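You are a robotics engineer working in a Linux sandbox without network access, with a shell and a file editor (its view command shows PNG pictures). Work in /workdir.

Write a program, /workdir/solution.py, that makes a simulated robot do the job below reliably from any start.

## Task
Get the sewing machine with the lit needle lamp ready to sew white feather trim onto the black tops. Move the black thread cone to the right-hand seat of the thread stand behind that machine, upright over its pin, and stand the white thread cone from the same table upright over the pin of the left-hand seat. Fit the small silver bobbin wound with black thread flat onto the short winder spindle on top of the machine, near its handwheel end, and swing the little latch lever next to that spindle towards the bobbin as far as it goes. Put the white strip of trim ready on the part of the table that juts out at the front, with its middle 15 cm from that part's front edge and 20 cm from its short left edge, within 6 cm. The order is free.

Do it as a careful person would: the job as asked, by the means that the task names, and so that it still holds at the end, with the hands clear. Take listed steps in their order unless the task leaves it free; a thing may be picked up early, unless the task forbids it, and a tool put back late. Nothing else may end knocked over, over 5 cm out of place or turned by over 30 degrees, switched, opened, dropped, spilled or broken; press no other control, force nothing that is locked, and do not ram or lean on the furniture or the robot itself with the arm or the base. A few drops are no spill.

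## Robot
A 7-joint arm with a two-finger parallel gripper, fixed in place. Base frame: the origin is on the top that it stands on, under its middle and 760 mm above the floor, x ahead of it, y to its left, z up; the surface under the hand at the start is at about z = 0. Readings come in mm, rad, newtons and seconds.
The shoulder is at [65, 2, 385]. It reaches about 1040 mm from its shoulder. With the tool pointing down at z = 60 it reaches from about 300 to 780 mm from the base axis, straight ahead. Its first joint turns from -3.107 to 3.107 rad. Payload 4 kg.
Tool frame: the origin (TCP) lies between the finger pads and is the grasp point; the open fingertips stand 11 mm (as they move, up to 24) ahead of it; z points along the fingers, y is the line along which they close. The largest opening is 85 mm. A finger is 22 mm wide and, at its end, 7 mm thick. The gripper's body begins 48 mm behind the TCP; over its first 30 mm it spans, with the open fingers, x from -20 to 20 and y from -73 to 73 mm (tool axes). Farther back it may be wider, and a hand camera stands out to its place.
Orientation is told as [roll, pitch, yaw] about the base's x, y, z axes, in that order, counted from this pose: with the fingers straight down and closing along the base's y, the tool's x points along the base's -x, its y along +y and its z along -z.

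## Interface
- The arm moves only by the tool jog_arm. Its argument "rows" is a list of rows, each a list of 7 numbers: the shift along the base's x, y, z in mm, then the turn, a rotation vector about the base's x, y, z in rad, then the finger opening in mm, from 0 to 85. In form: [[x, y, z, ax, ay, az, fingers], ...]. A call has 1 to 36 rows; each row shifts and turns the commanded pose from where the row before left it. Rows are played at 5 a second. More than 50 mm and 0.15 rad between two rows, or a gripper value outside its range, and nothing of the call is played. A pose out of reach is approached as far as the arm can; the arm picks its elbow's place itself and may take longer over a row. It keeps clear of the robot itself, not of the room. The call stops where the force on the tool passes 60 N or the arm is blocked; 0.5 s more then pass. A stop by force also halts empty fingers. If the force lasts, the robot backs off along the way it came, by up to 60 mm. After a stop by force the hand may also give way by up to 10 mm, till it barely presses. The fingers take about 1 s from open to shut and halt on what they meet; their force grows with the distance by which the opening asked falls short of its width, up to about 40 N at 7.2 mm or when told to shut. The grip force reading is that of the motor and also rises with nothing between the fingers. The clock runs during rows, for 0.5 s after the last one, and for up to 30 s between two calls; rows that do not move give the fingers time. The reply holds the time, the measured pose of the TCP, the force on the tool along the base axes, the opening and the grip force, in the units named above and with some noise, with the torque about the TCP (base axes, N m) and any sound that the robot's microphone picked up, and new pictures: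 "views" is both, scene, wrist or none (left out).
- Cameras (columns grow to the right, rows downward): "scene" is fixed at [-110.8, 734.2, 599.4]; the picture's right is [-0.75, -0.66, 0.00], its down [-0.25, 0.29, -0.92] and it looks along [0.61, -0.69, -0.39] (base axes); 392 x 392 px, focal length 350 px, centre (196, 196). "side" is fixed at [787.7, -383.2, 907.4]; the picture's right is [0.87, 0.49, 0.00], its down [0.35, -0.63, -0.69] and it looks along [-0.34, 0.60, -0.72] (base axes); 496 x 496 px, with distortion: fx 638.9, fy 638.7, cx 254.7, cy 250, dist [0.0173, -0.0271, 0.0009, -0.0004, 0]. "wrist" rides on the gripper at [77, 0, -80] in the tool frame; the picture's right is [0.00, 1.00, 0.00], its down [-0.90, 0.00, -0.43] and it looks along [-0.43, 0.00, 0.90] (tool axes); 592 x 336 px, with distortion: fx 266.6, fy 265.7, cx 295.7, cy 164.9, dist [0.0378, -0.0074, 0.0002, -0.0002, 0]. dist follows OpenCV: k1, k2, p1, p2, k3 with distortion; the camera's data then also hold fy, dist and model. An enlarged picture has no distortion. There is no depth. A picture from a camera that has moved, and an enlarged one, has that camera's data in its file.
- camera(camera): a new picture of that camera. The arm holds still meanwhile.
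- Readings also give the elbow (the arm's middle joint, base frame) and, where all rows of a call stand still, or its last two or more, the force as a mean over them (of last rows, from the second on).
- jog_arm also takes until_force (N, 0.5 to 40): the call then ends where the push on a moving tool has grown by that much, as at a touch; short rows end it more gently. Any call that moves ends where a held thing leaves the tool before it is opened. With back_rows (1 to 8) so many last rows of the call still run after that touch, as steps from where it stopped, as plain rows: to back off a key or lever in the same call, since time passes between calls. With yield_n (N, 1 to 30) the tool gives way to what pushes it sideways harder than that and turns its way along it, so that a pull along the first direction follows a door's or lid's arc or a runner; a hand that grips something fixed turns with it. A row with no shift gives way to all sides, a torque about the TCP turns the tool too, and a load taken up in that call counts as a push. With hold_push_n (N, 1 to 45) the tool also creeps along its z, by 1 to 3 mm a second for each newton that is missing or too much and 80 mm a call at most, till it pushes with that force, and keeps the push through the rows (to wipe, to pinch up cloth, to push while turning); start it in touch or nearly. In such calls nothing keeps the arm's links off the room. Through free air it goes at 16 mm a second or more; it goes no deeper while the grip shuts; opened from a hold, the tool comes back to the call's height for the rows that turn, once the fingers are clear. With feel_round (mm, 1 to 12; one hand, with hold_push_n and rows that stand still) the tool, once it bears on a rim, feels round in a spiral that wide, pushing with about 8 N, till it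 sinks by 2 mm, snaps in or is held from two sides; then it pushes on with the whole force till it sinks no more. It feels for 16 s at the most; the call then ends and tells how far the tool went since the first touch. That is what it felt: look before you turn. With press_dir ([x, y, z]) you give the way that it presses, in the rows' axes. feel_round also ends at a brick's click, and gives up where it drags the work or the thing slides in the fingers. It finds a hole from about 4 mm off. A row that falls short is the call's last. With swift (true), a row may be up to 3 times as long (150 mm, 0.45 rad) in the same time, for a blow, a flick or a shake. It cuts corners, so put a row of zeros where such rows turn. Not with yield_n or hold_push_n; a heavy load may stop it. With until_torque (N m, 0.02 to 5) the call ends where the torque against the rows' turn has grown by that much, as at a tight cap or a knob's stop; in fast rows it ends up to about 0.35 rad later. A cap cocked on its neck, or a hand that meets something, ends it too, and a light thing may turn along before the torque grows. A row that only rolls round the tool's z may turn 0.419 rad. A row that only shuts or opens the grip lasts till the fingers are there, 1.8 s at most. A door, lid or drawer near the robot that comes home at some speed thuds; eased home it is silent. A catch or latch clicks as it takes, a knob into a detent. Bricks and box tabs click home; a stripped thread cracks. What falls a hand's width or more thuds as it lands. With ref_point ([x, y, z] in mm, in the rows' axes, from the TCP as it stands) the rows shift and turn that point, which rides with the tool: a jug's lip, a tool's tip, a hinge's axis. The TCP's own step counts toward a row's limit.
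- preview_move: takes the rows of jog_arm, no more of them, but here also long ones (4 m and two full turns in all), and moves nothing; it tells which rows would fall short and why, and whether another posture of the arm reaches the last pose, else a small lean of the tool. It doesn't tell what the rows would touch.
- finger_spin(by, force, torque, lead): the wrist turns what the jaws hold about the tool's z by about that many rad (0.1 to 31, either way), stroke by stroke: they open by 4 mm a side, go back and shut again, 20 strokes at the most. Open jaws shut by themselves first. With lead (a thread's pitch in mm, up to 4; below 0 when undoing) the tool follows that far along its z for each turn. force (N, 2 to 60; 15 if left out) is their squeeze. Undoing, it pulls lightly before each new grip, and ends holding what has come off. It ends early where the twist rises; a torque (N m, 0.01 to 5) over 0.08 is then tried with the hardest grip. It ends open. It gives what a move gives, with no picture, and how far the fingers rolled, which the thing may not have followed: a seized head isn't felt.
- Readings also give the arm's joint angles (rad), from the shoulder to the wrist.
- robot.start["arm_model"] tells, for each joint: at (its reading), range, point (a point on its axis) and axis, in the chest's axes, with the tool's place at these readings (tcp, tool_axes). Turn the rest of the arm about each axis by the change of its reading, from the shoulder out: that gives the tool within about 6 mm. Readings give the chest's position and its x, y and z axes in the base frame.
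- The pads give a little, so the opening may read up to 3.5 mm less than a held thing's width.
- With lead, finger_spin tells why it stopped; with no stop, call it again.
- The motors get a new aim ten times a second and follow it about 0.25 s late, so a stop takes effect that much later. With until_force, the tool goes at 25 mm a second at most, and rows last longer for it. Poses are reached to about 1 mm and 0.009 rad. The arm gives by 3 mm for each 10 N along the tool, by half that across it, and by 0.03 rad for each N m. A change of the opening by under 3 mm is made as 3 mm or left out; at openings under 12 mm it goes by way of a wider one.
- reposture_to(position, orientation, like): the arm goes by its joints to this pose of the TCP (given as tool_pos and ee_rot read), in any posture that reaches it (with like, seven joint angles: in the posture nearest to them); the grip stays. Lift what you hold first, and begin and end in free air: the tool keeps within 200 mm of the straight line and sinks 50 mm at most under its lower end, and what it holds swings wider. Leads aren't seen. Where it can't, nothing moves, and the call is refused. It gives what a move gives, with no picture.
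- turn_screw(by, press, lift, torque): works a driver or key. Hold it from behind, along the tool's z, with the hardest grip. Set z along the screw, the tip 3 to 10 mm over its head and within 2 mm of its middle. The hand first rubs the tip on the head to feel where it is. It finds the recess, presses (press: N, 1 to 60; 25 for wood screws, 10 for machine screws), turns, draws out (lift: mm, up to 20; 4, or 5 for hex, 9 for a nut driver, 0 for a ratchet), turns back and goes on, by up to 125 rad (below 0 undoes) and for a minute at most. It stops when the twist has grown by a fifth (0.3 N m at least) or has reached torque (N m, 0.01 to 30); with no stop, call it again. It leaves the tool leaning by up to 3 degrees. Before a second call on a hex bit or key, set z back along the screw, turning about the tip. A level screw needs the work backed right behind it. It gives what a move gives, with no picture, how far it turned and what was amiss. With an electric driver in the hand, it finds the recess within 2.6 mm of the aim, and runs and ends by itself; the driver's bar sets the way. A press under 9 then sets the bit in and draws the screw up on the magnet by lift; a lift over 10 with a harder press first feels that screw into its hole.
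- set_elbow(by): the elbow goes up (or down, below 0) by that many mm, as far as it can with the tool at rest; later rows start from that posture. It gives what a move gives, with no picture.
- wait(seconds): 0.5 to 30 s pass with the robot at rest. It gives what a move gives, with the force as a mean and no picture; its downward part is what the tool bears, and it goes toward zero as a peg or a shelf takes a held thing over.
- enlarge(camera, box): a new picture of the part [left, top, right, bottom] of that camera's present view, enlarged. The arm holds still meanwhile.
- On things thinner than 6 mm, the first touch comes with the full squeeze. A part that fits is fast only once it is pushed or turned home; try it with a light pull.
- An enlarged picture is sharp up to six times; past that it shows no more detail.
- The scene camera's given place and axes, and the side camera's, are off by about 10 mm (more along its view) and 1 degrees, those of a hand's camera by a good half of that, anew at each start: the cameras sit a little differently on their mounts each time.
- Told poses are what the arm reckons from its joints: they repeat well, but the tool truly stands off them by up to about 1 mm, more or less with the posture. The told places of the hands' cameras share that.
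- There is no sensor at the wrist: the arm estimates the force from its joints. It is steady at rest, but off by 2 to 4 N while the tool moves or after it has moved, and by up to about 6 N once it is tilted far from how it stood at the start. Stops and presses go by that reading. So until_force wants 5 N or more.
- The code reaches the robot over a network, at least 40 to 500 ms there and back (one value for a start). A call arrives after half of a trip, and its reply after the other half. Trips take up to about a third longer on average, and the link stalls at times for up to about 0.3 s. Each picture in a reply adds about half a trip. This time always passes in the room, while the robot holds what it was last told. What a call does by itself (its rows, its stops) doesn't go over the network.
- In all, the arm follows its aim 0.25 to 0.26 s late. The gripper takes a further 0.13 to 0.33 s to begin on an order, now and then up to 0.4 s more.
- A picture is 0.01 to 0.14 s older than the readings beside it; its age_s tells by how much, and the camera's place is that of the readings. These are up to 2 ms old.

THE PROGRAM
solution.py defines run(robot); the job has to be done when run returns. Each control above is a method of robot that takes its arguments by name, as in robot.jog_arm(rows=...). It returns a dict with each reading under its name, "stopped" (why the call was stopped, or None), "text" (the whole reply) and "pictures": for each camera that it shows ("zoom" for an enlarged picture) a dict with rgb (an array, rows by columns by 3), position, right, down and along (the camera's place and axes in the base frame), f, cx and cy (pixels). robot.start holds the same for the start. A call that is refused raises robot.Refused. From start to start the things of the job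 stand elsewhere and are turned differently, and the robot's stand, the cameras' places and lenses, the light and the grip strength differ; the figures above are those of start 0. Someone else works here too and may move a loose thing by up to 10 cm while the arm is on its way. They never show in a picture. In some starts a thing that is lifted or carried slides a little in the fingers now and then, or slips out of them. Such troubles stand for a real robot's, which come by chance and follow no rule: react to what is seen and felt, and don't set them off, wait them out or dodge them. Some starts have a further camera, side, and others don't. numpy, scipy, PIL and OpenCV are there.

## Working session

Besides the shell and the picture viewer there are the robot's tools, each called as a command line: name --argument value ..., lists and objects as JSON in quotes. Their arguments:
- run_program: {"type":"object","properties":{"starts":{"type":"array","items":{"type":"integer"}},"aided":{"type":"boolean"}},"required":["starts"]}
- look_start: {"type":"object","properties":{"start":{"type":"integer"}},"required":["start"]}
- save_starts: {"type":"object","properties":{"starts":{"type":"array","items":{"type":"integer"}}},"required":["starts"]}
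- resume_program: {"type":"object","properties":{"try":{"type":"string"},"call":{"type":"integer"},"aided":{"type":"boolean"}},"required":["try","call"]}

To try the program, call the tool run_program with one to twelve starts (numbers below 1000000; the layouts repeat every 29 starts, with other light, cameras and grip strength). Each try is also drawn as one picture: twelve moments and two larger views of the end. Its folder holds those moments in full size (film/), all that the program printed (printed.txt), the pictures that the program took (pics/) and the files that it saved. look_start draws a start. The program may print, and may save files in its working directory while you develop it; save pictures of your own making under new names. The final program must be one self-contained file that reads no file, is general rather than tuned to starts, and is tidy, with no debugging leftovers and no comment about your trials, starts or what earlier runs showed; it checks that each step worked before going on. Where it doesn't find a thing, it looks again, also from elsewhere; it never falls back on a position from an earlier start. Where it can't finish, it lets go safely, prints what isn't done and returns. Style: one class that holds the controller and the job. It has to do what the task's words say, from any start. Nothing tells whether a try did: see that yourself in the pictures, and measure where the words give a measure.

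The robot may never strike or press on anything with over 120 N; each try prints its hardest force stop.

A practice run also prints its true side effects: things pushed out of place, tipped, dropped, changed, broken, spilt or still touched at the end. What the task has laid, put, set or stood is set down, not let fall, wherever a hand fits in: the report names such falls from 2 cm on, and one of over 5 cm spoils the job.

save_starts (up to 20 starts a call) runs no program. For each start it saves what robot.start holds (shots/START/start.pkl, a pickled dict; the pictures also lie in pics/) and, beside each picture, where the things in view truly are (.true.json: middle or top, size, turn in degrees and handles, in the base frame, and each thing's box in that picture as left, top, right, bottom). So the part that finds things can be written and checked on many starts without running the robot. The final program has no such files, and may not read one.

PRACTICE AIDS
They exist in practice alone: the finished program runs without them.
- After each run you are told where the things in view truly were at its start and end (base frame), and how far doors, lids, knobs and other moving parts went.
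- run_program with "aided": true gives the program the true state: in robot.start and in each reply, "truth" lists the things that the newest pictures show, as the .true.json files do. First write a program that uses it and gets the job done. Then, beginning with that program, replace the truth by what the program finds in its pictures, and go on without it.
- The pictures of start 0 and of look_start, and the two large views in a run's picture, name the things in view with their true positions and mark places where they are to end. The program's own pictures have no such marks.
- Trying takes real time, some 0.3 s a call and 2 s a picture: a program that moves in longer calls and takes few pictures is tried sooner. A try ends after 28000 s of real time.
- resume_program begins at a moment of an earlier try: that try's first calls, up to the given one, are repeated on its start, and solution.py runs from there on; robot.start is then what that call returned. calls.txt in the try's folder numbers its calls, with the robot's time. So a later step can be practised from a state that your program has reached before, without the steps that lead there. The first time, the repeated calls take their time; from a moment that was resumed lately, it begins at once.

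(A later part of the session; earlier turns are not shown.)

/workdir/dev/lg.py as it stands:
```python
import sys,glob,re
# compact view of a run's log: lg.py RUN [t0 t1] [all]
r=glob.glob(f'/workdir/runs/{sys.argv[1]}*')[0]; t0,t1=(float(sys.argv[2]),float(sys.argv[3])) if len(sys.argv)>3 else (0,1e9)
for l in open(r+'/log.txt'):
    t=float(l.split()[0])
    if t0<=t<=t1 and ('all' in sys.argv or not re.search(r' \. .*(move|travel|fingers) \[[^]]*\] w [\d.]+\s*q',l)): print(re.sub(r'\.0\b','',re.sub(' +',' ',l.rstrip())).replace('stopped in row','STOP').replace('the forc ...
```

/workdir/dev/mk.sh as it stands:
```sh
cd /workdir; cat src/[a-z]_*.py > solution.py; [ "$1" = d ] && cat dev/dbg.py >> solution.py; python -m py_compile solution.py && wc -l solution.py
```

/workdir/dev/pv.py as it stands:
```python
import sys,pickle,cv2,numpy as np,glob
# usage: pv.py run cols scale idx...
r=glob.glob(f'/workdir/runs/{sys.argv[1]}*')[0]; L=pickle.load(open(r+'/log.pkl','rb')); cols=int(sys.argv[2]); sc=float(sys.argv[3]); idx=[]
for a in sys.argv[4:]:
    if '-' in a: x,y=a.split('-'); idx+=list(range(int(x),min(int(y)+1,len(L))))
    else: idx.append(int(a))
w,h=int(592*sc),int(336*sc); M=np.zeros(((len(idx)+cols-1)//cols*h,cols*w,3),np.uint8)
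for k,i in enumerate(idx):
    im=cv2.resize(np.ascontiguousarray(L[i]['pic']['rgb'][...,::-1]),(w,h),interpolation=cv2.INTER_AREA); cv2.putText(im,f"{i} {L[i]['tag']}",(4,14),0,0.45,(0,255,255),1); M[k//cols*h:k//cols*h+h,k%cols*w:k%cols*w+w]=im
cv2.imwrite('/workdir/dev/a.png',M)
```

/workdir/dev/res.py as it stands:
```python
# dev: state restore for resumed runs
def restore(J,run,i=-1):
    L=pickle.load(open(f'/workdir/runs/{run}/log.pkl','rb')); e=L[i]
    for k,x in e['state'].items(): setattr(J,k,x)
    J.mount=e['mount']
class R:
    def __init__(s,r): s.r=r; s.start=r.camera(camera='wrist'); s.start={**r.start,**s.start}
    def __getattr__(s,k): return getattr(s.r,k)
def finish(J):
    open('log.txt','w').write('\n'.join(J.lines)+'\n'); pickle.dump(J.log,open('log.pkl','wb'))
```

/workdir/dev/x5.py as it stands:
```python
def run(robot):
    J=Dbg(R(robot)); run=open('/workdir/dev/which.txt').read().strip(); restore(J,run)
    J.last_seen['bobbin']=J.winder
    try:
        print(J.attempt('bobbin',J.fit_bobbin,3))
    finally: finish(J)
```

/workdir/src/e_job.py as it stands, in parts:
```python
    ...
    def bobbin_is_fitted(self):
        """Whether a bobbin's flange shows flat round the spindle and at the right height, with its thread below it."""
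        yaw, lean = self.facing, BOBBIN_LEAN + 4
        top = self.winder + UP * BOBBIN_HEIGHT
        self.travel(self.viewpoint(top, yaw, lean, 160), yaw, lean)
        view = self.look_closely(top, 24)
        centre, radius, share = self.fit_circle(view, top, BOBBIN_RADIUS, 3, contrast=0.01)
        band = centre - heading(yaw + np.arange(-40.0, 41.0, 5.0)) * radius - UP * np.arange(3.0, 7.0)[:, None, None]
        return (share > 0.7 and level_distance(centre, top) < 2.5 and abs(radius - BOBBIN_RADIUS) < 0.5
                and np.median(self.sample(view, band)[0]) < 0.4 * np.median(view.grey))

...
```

resume_program --try "040_start81" --call 158 --aided true

```text
start 81: the program ran to its end; ended at 286 s after 37 calls; force stops 0; side effects: none; picture: runs/042_start81/film.png
truly, at the start (base frame, mm): thread cone middle [725.0, 32.0, 318.0], turned -135.0 degrees; thread stand second seat top [583.0, -67.0, 260.0], turned -135.0 degrees; thread cone middle [363.0, 332.0, 58.0], turned -156.0 degrees; thread stand first seat top [725.0, 32.0, 260.0], turned -135.0 degrees; bobbin middle [478.0, 371.0, 5.0], turned 19.0 degrees; winder spindle top [647.0, 272.0, 226.0], turned -135.0 degrees; bobbin winder latch middle [629.0, 248.0, 233.0], turned to 0.0 degrees (shut 0.0, open 26.0); feather trim middle [212.0, 141.0, 1.0], its own corners [[114.0, 222.0, 1.0], [296.0, 46.0, 2.0], [315.0, 70.0, 1.0], [137.0, 241.0, 1.0]], 100% lying open; sewing table front strip top [134.0, 120.0, 0.0], turned -135.0 degrees; power switch middle [561.0, 277.0, 176.0], turned to 14.0 degrees (shut -14.0, open 14.0); needle lamp button middle [585.0, 300.0, 176.0], slid to -0.0 (shut 0.0, open 3.0); winder spindle middle [647.0, 272.0, 225.0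], turned to 0.0 degrees (shut 0.0, open 360.0); sew button middle [606.0, 321.0, 176.0], slid to -0.0 (shut 0.0, open 3.0); handwheel middle [547.0, 172.0, 150.0], turned to 0.0 degrees (shut 0.0, open 360.0)
truly, at the end (base frame, mm): 
truly, parts that move: bobbin winder latch turns from 0 (shut) to 26 (open) degrees: 0 at the start, 0 to 0 on the way, 0 at the end; power switch turns from -14 (shut) to 14 (open) degrees: 14 at the start, 14 to 14 on the way, 14 at the end; needle lamp button slides from 0 (shut) to 3 (open) mm: -0 at the start, -0 to -0 on the way, -0 at the end; winder spindle turns from 0 (shut) to 360 (open) degrees: 0 at the start, 0 to 149.3 on the way, 138.2 at the end; sew button slides from 0 (shut) to 3 (open) mm: -0 at the start, -0 to -0 on the way, -0 at the end; handwheel turns from 0 (shut) to 360 (open) degrees: 0 at the start, 0 to 0 on the way, 0 at the end; stitch length dial turns from -90 (shut) to 90 (open) degrees: 0 at the start, 0 to 0 on the way, 0 at the end; pre-tension knob turns from 0 (shut) to 180 (open) degrees: 90 at the start, 90 to 90 on the way, 90 at the end
True
```

```bash
cd /workdir && sed -i 's/np.median(self.sample(view, band)\[0\]) < 0.4 \* np.median/np.median(self.sample(view, band)[0]) < 0.33 * np.median/' src/e_job.py; python dev/lg.py 042_start81 | cut -c1-170; python dev/pv.py 042_start81 3 0.66 1-9
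```

```text
 234.7 . __init__ __init__ [641.9, 274.4, 351] w 85.2 [('bobbin', [626, 289, 227], 180)] q 0.6 0.9 0.3 0.7 -0.1 1.5 1.9
 236.1 . bobbin_is_fitted travel [653.1, 266.6, 340.2] w 85.2 [('bobbin', [626, 289, 227], 180)] q 0.6 0.9 0.3 0.8 -0 1.4 1.9
 237.8 . travel move [652, 267.4, 307.9] w 85.2 [('bobbin', [626, 289, 227], 180)] q 0.6 0.9 0.3 0.9 -0 1.4 1.9
 237.8 PIC 0 bobbin_is_fitted
 237.8 = bobbin_is_fitted False
 239.9 . pick_bobbin_off_machine travel [651.7, 268.3, 341.1] w 85.2 [('bobbin', [626, 289, 227], 180)] q 0.6 0.8 0.3 0.8 -0 1.4 1.9
 240.8 . travel move [638.3, 251.7, 349.2] w 85.2 [('bobbin', [626, 289, 227], 180)] q 0.7 0.8 0.3 0.9 0 1.4 1.9
 240.8 PIC 1 pick_bobbin_off_machine
 242.3 PIC 2 pick_bobbin_off_machine
 242.3 = sweep_for_rings [[0.93, [626.85, 288.53, 232.16]], [0.42, [646.35, 271.03, 225.16]]]
 249.9 . travel move [588.5, 268.2, 334.3] w 85.2 [('bobbin', [626, 289, 227], 180)] q 0.9 0.7 0.8 1.3 -0.5 1.2 -0.1
 249.9 PIC 3 find_latch
 249.9 = latch_in [[613.26, 264.13, 238.16], [-0.69, 0.72, 0]]
 255.7 . pick_bobbin travel [626.5, 292.1, 339.3] w 36.4 [('bobbin', [626, 289, 227], 180)] q 0.7 0.9 0.4 0.6 -0.2 1.6 1.4
 256.8 . travel move [626.3, 291.8, 306] w 36.4 [('bobbin', [626, 289, 227], 180)] q 0.7 0.9 0.4 0.8 -0.2 1.5 1.4
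 256.8 PIC 4 pick_bobbin
 256.8 = bobbin_in {'top': [626.89, 288.43, 232.16], 'by_size': [626.9, 288.4, 232.11]}
 258.3 . pick_bobbin travel [626.4, 291.8, 306.2] w 36.4 [('bobbin', [626, 289, 227], 180)] q 0.7 0.9 0.4 0.8 -0.2 1.5 1.4
 260 . travel move [625.7, 291.3, 265.8] w 36.4 [('bobbin', [626, 289, 227], 180)] q 0.7 1 0.4 0.8 -0.2 1.4 1.4
 260 PIC 5 pick_bobbin
 260 = bobbin_in {'top': [626.94, 288.48, 232.16], 'by_size': [626.91, 288.62, 232.32]}
 261.5 . pick_bobbin move [626.2, 291.8, 262.3] w 36.4 [('bobbin', [626, 289, 227], 180)] q 0.7 0.9 0.4 0.9 -0.2 1.4 1.4
 262.9 . grip_bobbin touch [626.3, 292.1, 251.2] w 36.4 [('bobbin', [626, 289, 227], 180)] q 0.7 1 0.4 0.9 -0.2 1.4 1.4
 263.9 . grip_bobbin touch [626.6, 291.6, 251] w 36.4 [('bobbin', [626, 289, 227], 180)] q 0.7 1 0.4 0.9 -0.2 1.4 1.4
 266.4 . grasp fingers [626.6, 291.6, 251.2] w 20 [('bobbin', [627, 290, 227], 180)] q 0.7 1 0.4 0.9 -0.2 1.4 1.4
 267.8 . pick_bobbin move [626.4, 290.9, 275.1] w 20 [('bobbin', [627, 289, 251], 179)] q 0.7 0.9 0.4 0.8 -0.2 1.4 1.4
 267.8 PIC 6 bobbin_in_hand
 267.8 = bobbin_in {'top': [628.01, 288.38, 256.08], 'by_size': [627.73, 289.41, 257.13]}
 267.8 = bobbin_in_hand [2.13, 0.89, 26.94]
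 270 . fit_bobbin move [626, 290.8, 296.5] w 20 [('bobbin', [627, 290, 272], 180)] q 0.6 0.9 0.3 0.9 -0.1 1.3 1.9
 271.1 . fit_bobbin move [646.2, 272.6, 285.3] w 20 [('bobbin', [647, 272, 261], 180)] q 0.6 0.9 0.3 0.9 -0.1 1.3 1.9
 271.1 PIC 7 bobbin_in_hand
 271.1 = bobbin_in {'top': [647.63, 271.3, 267.31], 'by_size': [647.58, 271.35, 267.38]}
 271.1 = bobbin_in_hand [1.75, 0.09, 26.92]
 272.6 . fit_bobbin feel_for_spindle [646.4, 272.4, 271.2] w 20 [('bobbin', [648, 271, 247], 179)] q 0.6 0.9 0.3 0.9 -0.1 1.3 2
 275 . feel_for_spindle touch [646.9, 272.7, 266.1] w 19.6 STOP 8: forcee [('bobbin', [648, 271, 242], 179)] q 0.6 0.9 0.3 0.9 -0.1 1.3 2
 275.9 . fit_bobbin feel_for_spindle [646.1, 272.7, 273.2] w 19.6 [('bobbin', [647, 271, 249], 178)] q 0.6 0.9 0.3 0.9 -0.1 1.3 1.9
 277.1 . fit_bobbin feel_for_spindle [646.1, 273.4, 271.2] w 19.6 [('bobbin', [647, 272, 247], 179)] q 0.6 0.9 0.3 0.9 -0.1 1.3 2
 281 . feel_for_spindle touch [646.1, 273.4, 254.9] w 19.6 STOP 16: force [('bobbin', [647, 272, 231], 179)] q 0.6 0.9 0.3 0.9 -0.1 1.3 2
 285.2 PIC 8 bobbin_is_fitted
 285.2 = bobbin_is_fitted True
```

View /workdir/dev/a.png

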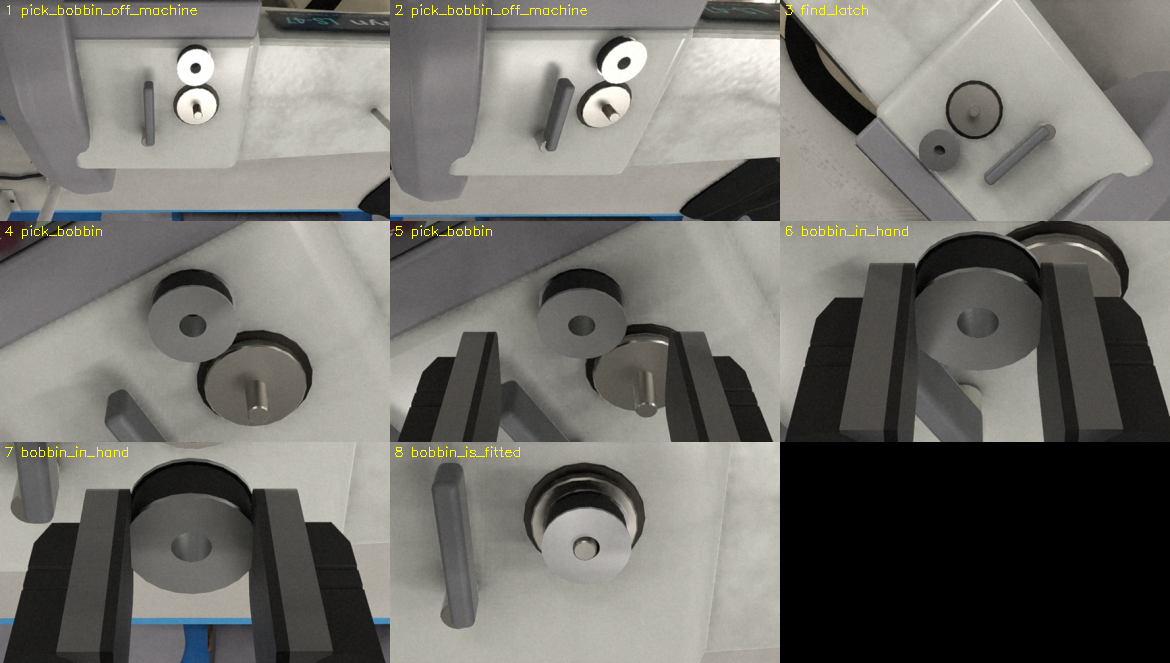

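```bash
cd /workdir && echo 037_start33 > dev/which.txt && cat src/[a-z]_*.py dev/dbg.py dev/res.py dev/x5.py > solution.py
```

```text
(no output)
```

resume_program --try "037_start33" --call 114 --aided true

```text
start 33: the program ran to its end; ended at 286 s after 88 calls; force stops 0; side effects: sewer winder spindle was changed; picture: runs/043_start33/film.png
truly, at the start (base frame, mm): thread cone middle [725.0, 32.0, 318.0], turned -135.0 degrees; thread stand second seat top [583.0, -67.0, 260.0], turned -135.0 degrees; thread cone middle [349.0, 339.0, 58.0], turned -93.0 degrees; thread stand first seat top [725.0, 32.0, 260.0], turned -135.0 degrees; bobbin middle [432.0, 387.0, 5.0], turned -128.0 degrees; winder spindle top [647.0, 272.0, 226.0], turned -135.0 degrees; bobbin winder latch middle [629.0, 248.0, 233.0], turned to 0.0 degrees (shut 0.0, open 26.0); feather trim middle [212.0, 141.0, 1.0], its own corners [[114.0, 222.0, 1.0], [296.0, 46.0, 2.0], [315.0, 70.0, 1.0], [137.0, 241.0, 1.0]], 100% lying open; sewing table front strip top [134.0, 120.0, 0.0], turned -135.0 degrees
truly, at the end (base frame, mm): thread cone middle [583.0, -70.0, 318.0], turned -136.0 degrees; thread stand second seat top [583.0, -67.0, 260.0], turned -135.0 degrees; thread cone middle [723.0, 32.0, 318.0], turned -93.0 degrees; thread stand first seat top [725.0, 32.0, 260.0], turned -135.0 degrees; bobbin middle [647.0, 272.0, 231.0], turned 22.0 degrees; winder spindle top [647.0, 272.0, 226.0], turned -135.0 degrees; bobbin winder latch middle [629.0, 248.0, 233.0], turned to 0.0 degrees (shut 0.0, open 26.0); feather trim middle [212.0, 141.0, 1.0], its own corners [[114.0, 222.0, 1.0], [296.0, 46.0, 2.0], [315.0, 70.0, 1.0], [137.0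, 241.0, 1.0]], 100% lying open; sewing table front strip top [134.0, 120.0, 0.0], turned -135.0 degrees; winder spindle middle [647.0, 272.0, 225.0], turned to -80.4 degrees (shut 0.0, open 360.0); sew button middle [606.0, 321.0, 176.0], slid to -0.0 (shut 0.0, open 3.0); needle lamp button middle [585.0, 300.0, 176.0], slid to -0.0 (shut 0.0, open 3.0); power switch middle [561.0, 277.0, 176.0], turned to 14.0 degrees (shut -14.0, open 14.0); handwheel middle [547.0, 172.0, 150.0], turned to 0.0 degrees (shut 0.0, open 360.0); stitch length dial middle [582.0, 295.0, 98.0], turned to 0.0 degrees (shut -90.0, open 90.0); pre-tension knob middle [760.0, 462.0, 188.0], turned to 90.0 degrees (shut 0.0, open 180.0)
truly, parts that move: bobbin winder latch turns from 0 (shut) to 26 (open) degrees: 0 at the start, 0 to 0 on the way, 0 at the end; power switch turns from -14 (shut) to 14 (open) degrees: 14 at the start, 14 to 14 on the way, 14 at the end; winder spindle turns from 0 (shut) to 360 (open) degrees: 0 at the start, -92.7 to 4.6 on the way, -80.4 at the end; needle lamp button slides from 0 (shut) to 3 (open) mm: -0 at the start, -0 to -0 on the way, -0 at the end; handwheel turns from 0 (shut) to 360 (open) degrees: 0 at the start, 0 to 0 on the way, 0 at the end; sew button slides from 0 (shut) to 3 (open) mm: -0 at the start, -0 to -0 on the way, -0 at the end; stitch length dial turns from -90 (shut) to 90 (open) degrees: 0 at the start, 0 to 0 on the way, 0 at the end; reverse lever turns from 0 (shut) to 24 (open) degrees: -0 at the start, -0 to -0 on the way, -0 at the end
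bobbin: the fingers shut to 0.0 mm
bobbin: the fingers shut to 0.0 mm
True
```

```bash
cd /workdir && python - <<'E'
import cv2
a=cv2.imread('runs/040_start81/film.png'); print(a.shape); cv2.imwrite('dev/a.png',a[:330])
E
python dev/lg.py 043_start33 | grep "grip_bobbin\|grasp\|feel_for_spindle touch\|sweep\|bobbin_in {" | cut -c1-150; ls runs/040_start81/film | head -20
```

```text
(1000, 1280, 3)
 170.5 = sweep_for_rings [[0.52, [634.1, 284.09, 234.29]], [0.31, [645.1, 265.09, 218.29]]]
 186 = bobbin_in {'top': [634.06, 283.93, 234.29], 'by_size': [631.86, 292.02, 248.61]}
 188.5 = bobbin_in {'top': [635.21, 283.83, 234.29], 'by_size': [634.89, 284.98, 235.8]}
 191.3 . grip_bobbin touch [634.6, 286.8, 251.9] w 35.9 [('bobbin', [637, 284, 230], 21)] q 0.7 1 0.4 0.8 -0.2 1.4 1.4
 192.2 . grip_bobbin touch [634.5, 286.3, 253.4] w 35.9 [('bobbin', [637, 284, 230], 21)] q 0.7 1 0.4 0.8 -0.2 1.4 1.4
 194.3 . grasp fingers [635.1, 286.9, 257.2] w 0 STOP 2: the held thing left the tool; the commanded pose is [('bobbin', [628, 284, 229], 12)] q 0.7 1
 204.7 = sweep_for_rings [[0.8, [623.6, 283.09, 234.29]], [0.45, [643.6, 271.59, 232.29]]]
 220 = bobbin_in {'top': [624.33, 283.71, 234.29], 'by_size': [624.62, 282.68, 232.48]}
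 222.5 = bobbin_in {'top': [624.06, 283.74, 234.29], 'by_size': [623.32, 286.56, 237.95]}
 225.5 . grip_bobbin touch [624, 287, 253.6] w 36.3 [('bobbin', [626, 284, 228], 12)] q 0.7 1 0.4 0.9 -0.2 1.4 1.5
 226.3 . grip_bobbin touch [622.6, 286.5, 253] w 36.3 [('bobbin', [626, 284, 228], 12)] q 0.7 0.9 0.5 0.9 -0.2 1.4 1.5
 227.8 . grasp fingers [622.7, 286.8, 254.7] w 0 STOP 2: the held thing left the tool; the commanded pose is [('bobbin', [625, 283, 226], 0)] q 0.7 0.
 239.2 = sweep_for_rings [[0.79, [623.6, 281.59, 230.29]], [0.38, [645.1, 271.59, 230.29]]]
 249.6 = bobbin_in {'top': [622.3, 281.3, 230.29], 'by_size': [622.76, 281.56, 231.18]}
 251.8 = bobbin_in {'top': [621.74, 281.35, 230.29], 'by_size': [621.86, 281.42, 230.46]}
 255.3 . grip_bobbin touch [624.8, 283.1, 249.5] w 35.9 [('bobbin', [624, 283, 227], 0)] q 0.6 1.1 0.7 0.7 -0.5 1.6 0.3
 256.2 . grip_bobbin touch [624.7, 283.3, 249.5] w 35.9 [('bobbin', [624, 283, 227], 0)] q 0.7 1.1 0.7 0.7 -0.6 1.6 0.3
 258.1 . grasp fingers [625.3, 282.1, 250.6] w 19.2 [('bobbin', [622, 280, 227], 0)] q 0.7 1.1 0.7 0.7 -0.6 1.6 0.3
 259.5 = bobbin_in {'top': [619.12, 279.23, 253.73], 'by_size': [620.19, 279.85, 255.06]}
 264.9 = bobbin_in {'top': [645.04, 271.26, 265.63], 'by_size': [644.85, 271.45, 265.92]}
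 268.5 . feel_for_spindle touch [643.1, 275.9, 265.3] w 19.2 STOP 8: forcee [('bobbin', [647, 273, 242], 1)] q 0.7 0.9 0.4 0.9 -0.2 1.3 2
 272.4 . feel_for_spindle touch [642.2, 275.7, 265.3] w 19.2 STOP 7: forcee [('bobbin', [646, 273, 242], 1)] q 0.7 0.9 0.4 0.9 -0.2 1.3 2
 276.6 . feel_for_spindle touch [641.8, 276.7, 265.2] w 19.2 STOP 8: forcee [('bobbin', [646, 274, 242], 1)] q 0.7 0.9 0.4 0.9 -0.2 1.3 2
 282.1 . feel_for_spindle touch [643.7, 274.9, 254.4] w 19.2 STOP 15: force [('bobbin', [647, 272, 231], 1)] q 0.7 0.9 0.4 0.9 -0.2 1.3 2
00_0s.png
01_26s.png
02_44s.png
03_70s.png
04_92s.png
05_117s.png
06_139s.png
07_174s.png
08_218s.png
09_273s.png
10_323s.png
11_385s.png
```

View /workdir/dev/a.png

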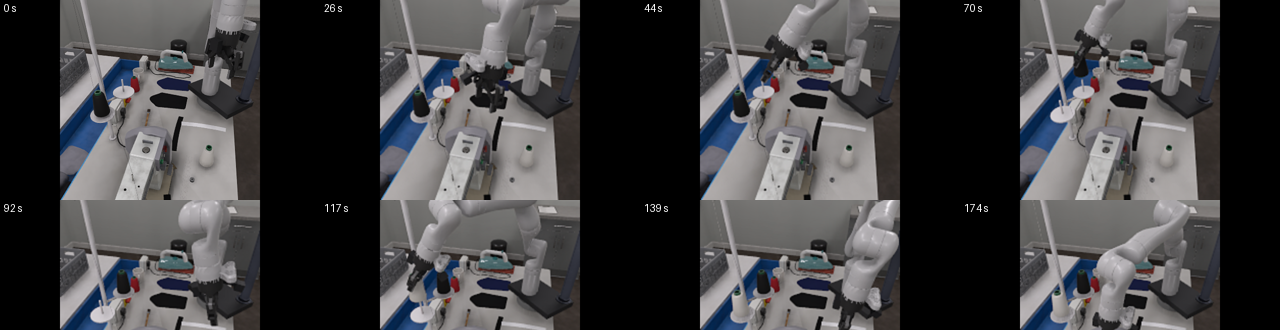

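```bash
cd /workdir
sh dev/mk.sh d; awk 'length>120' src/*.py
```

```text
1142 solution.py
```

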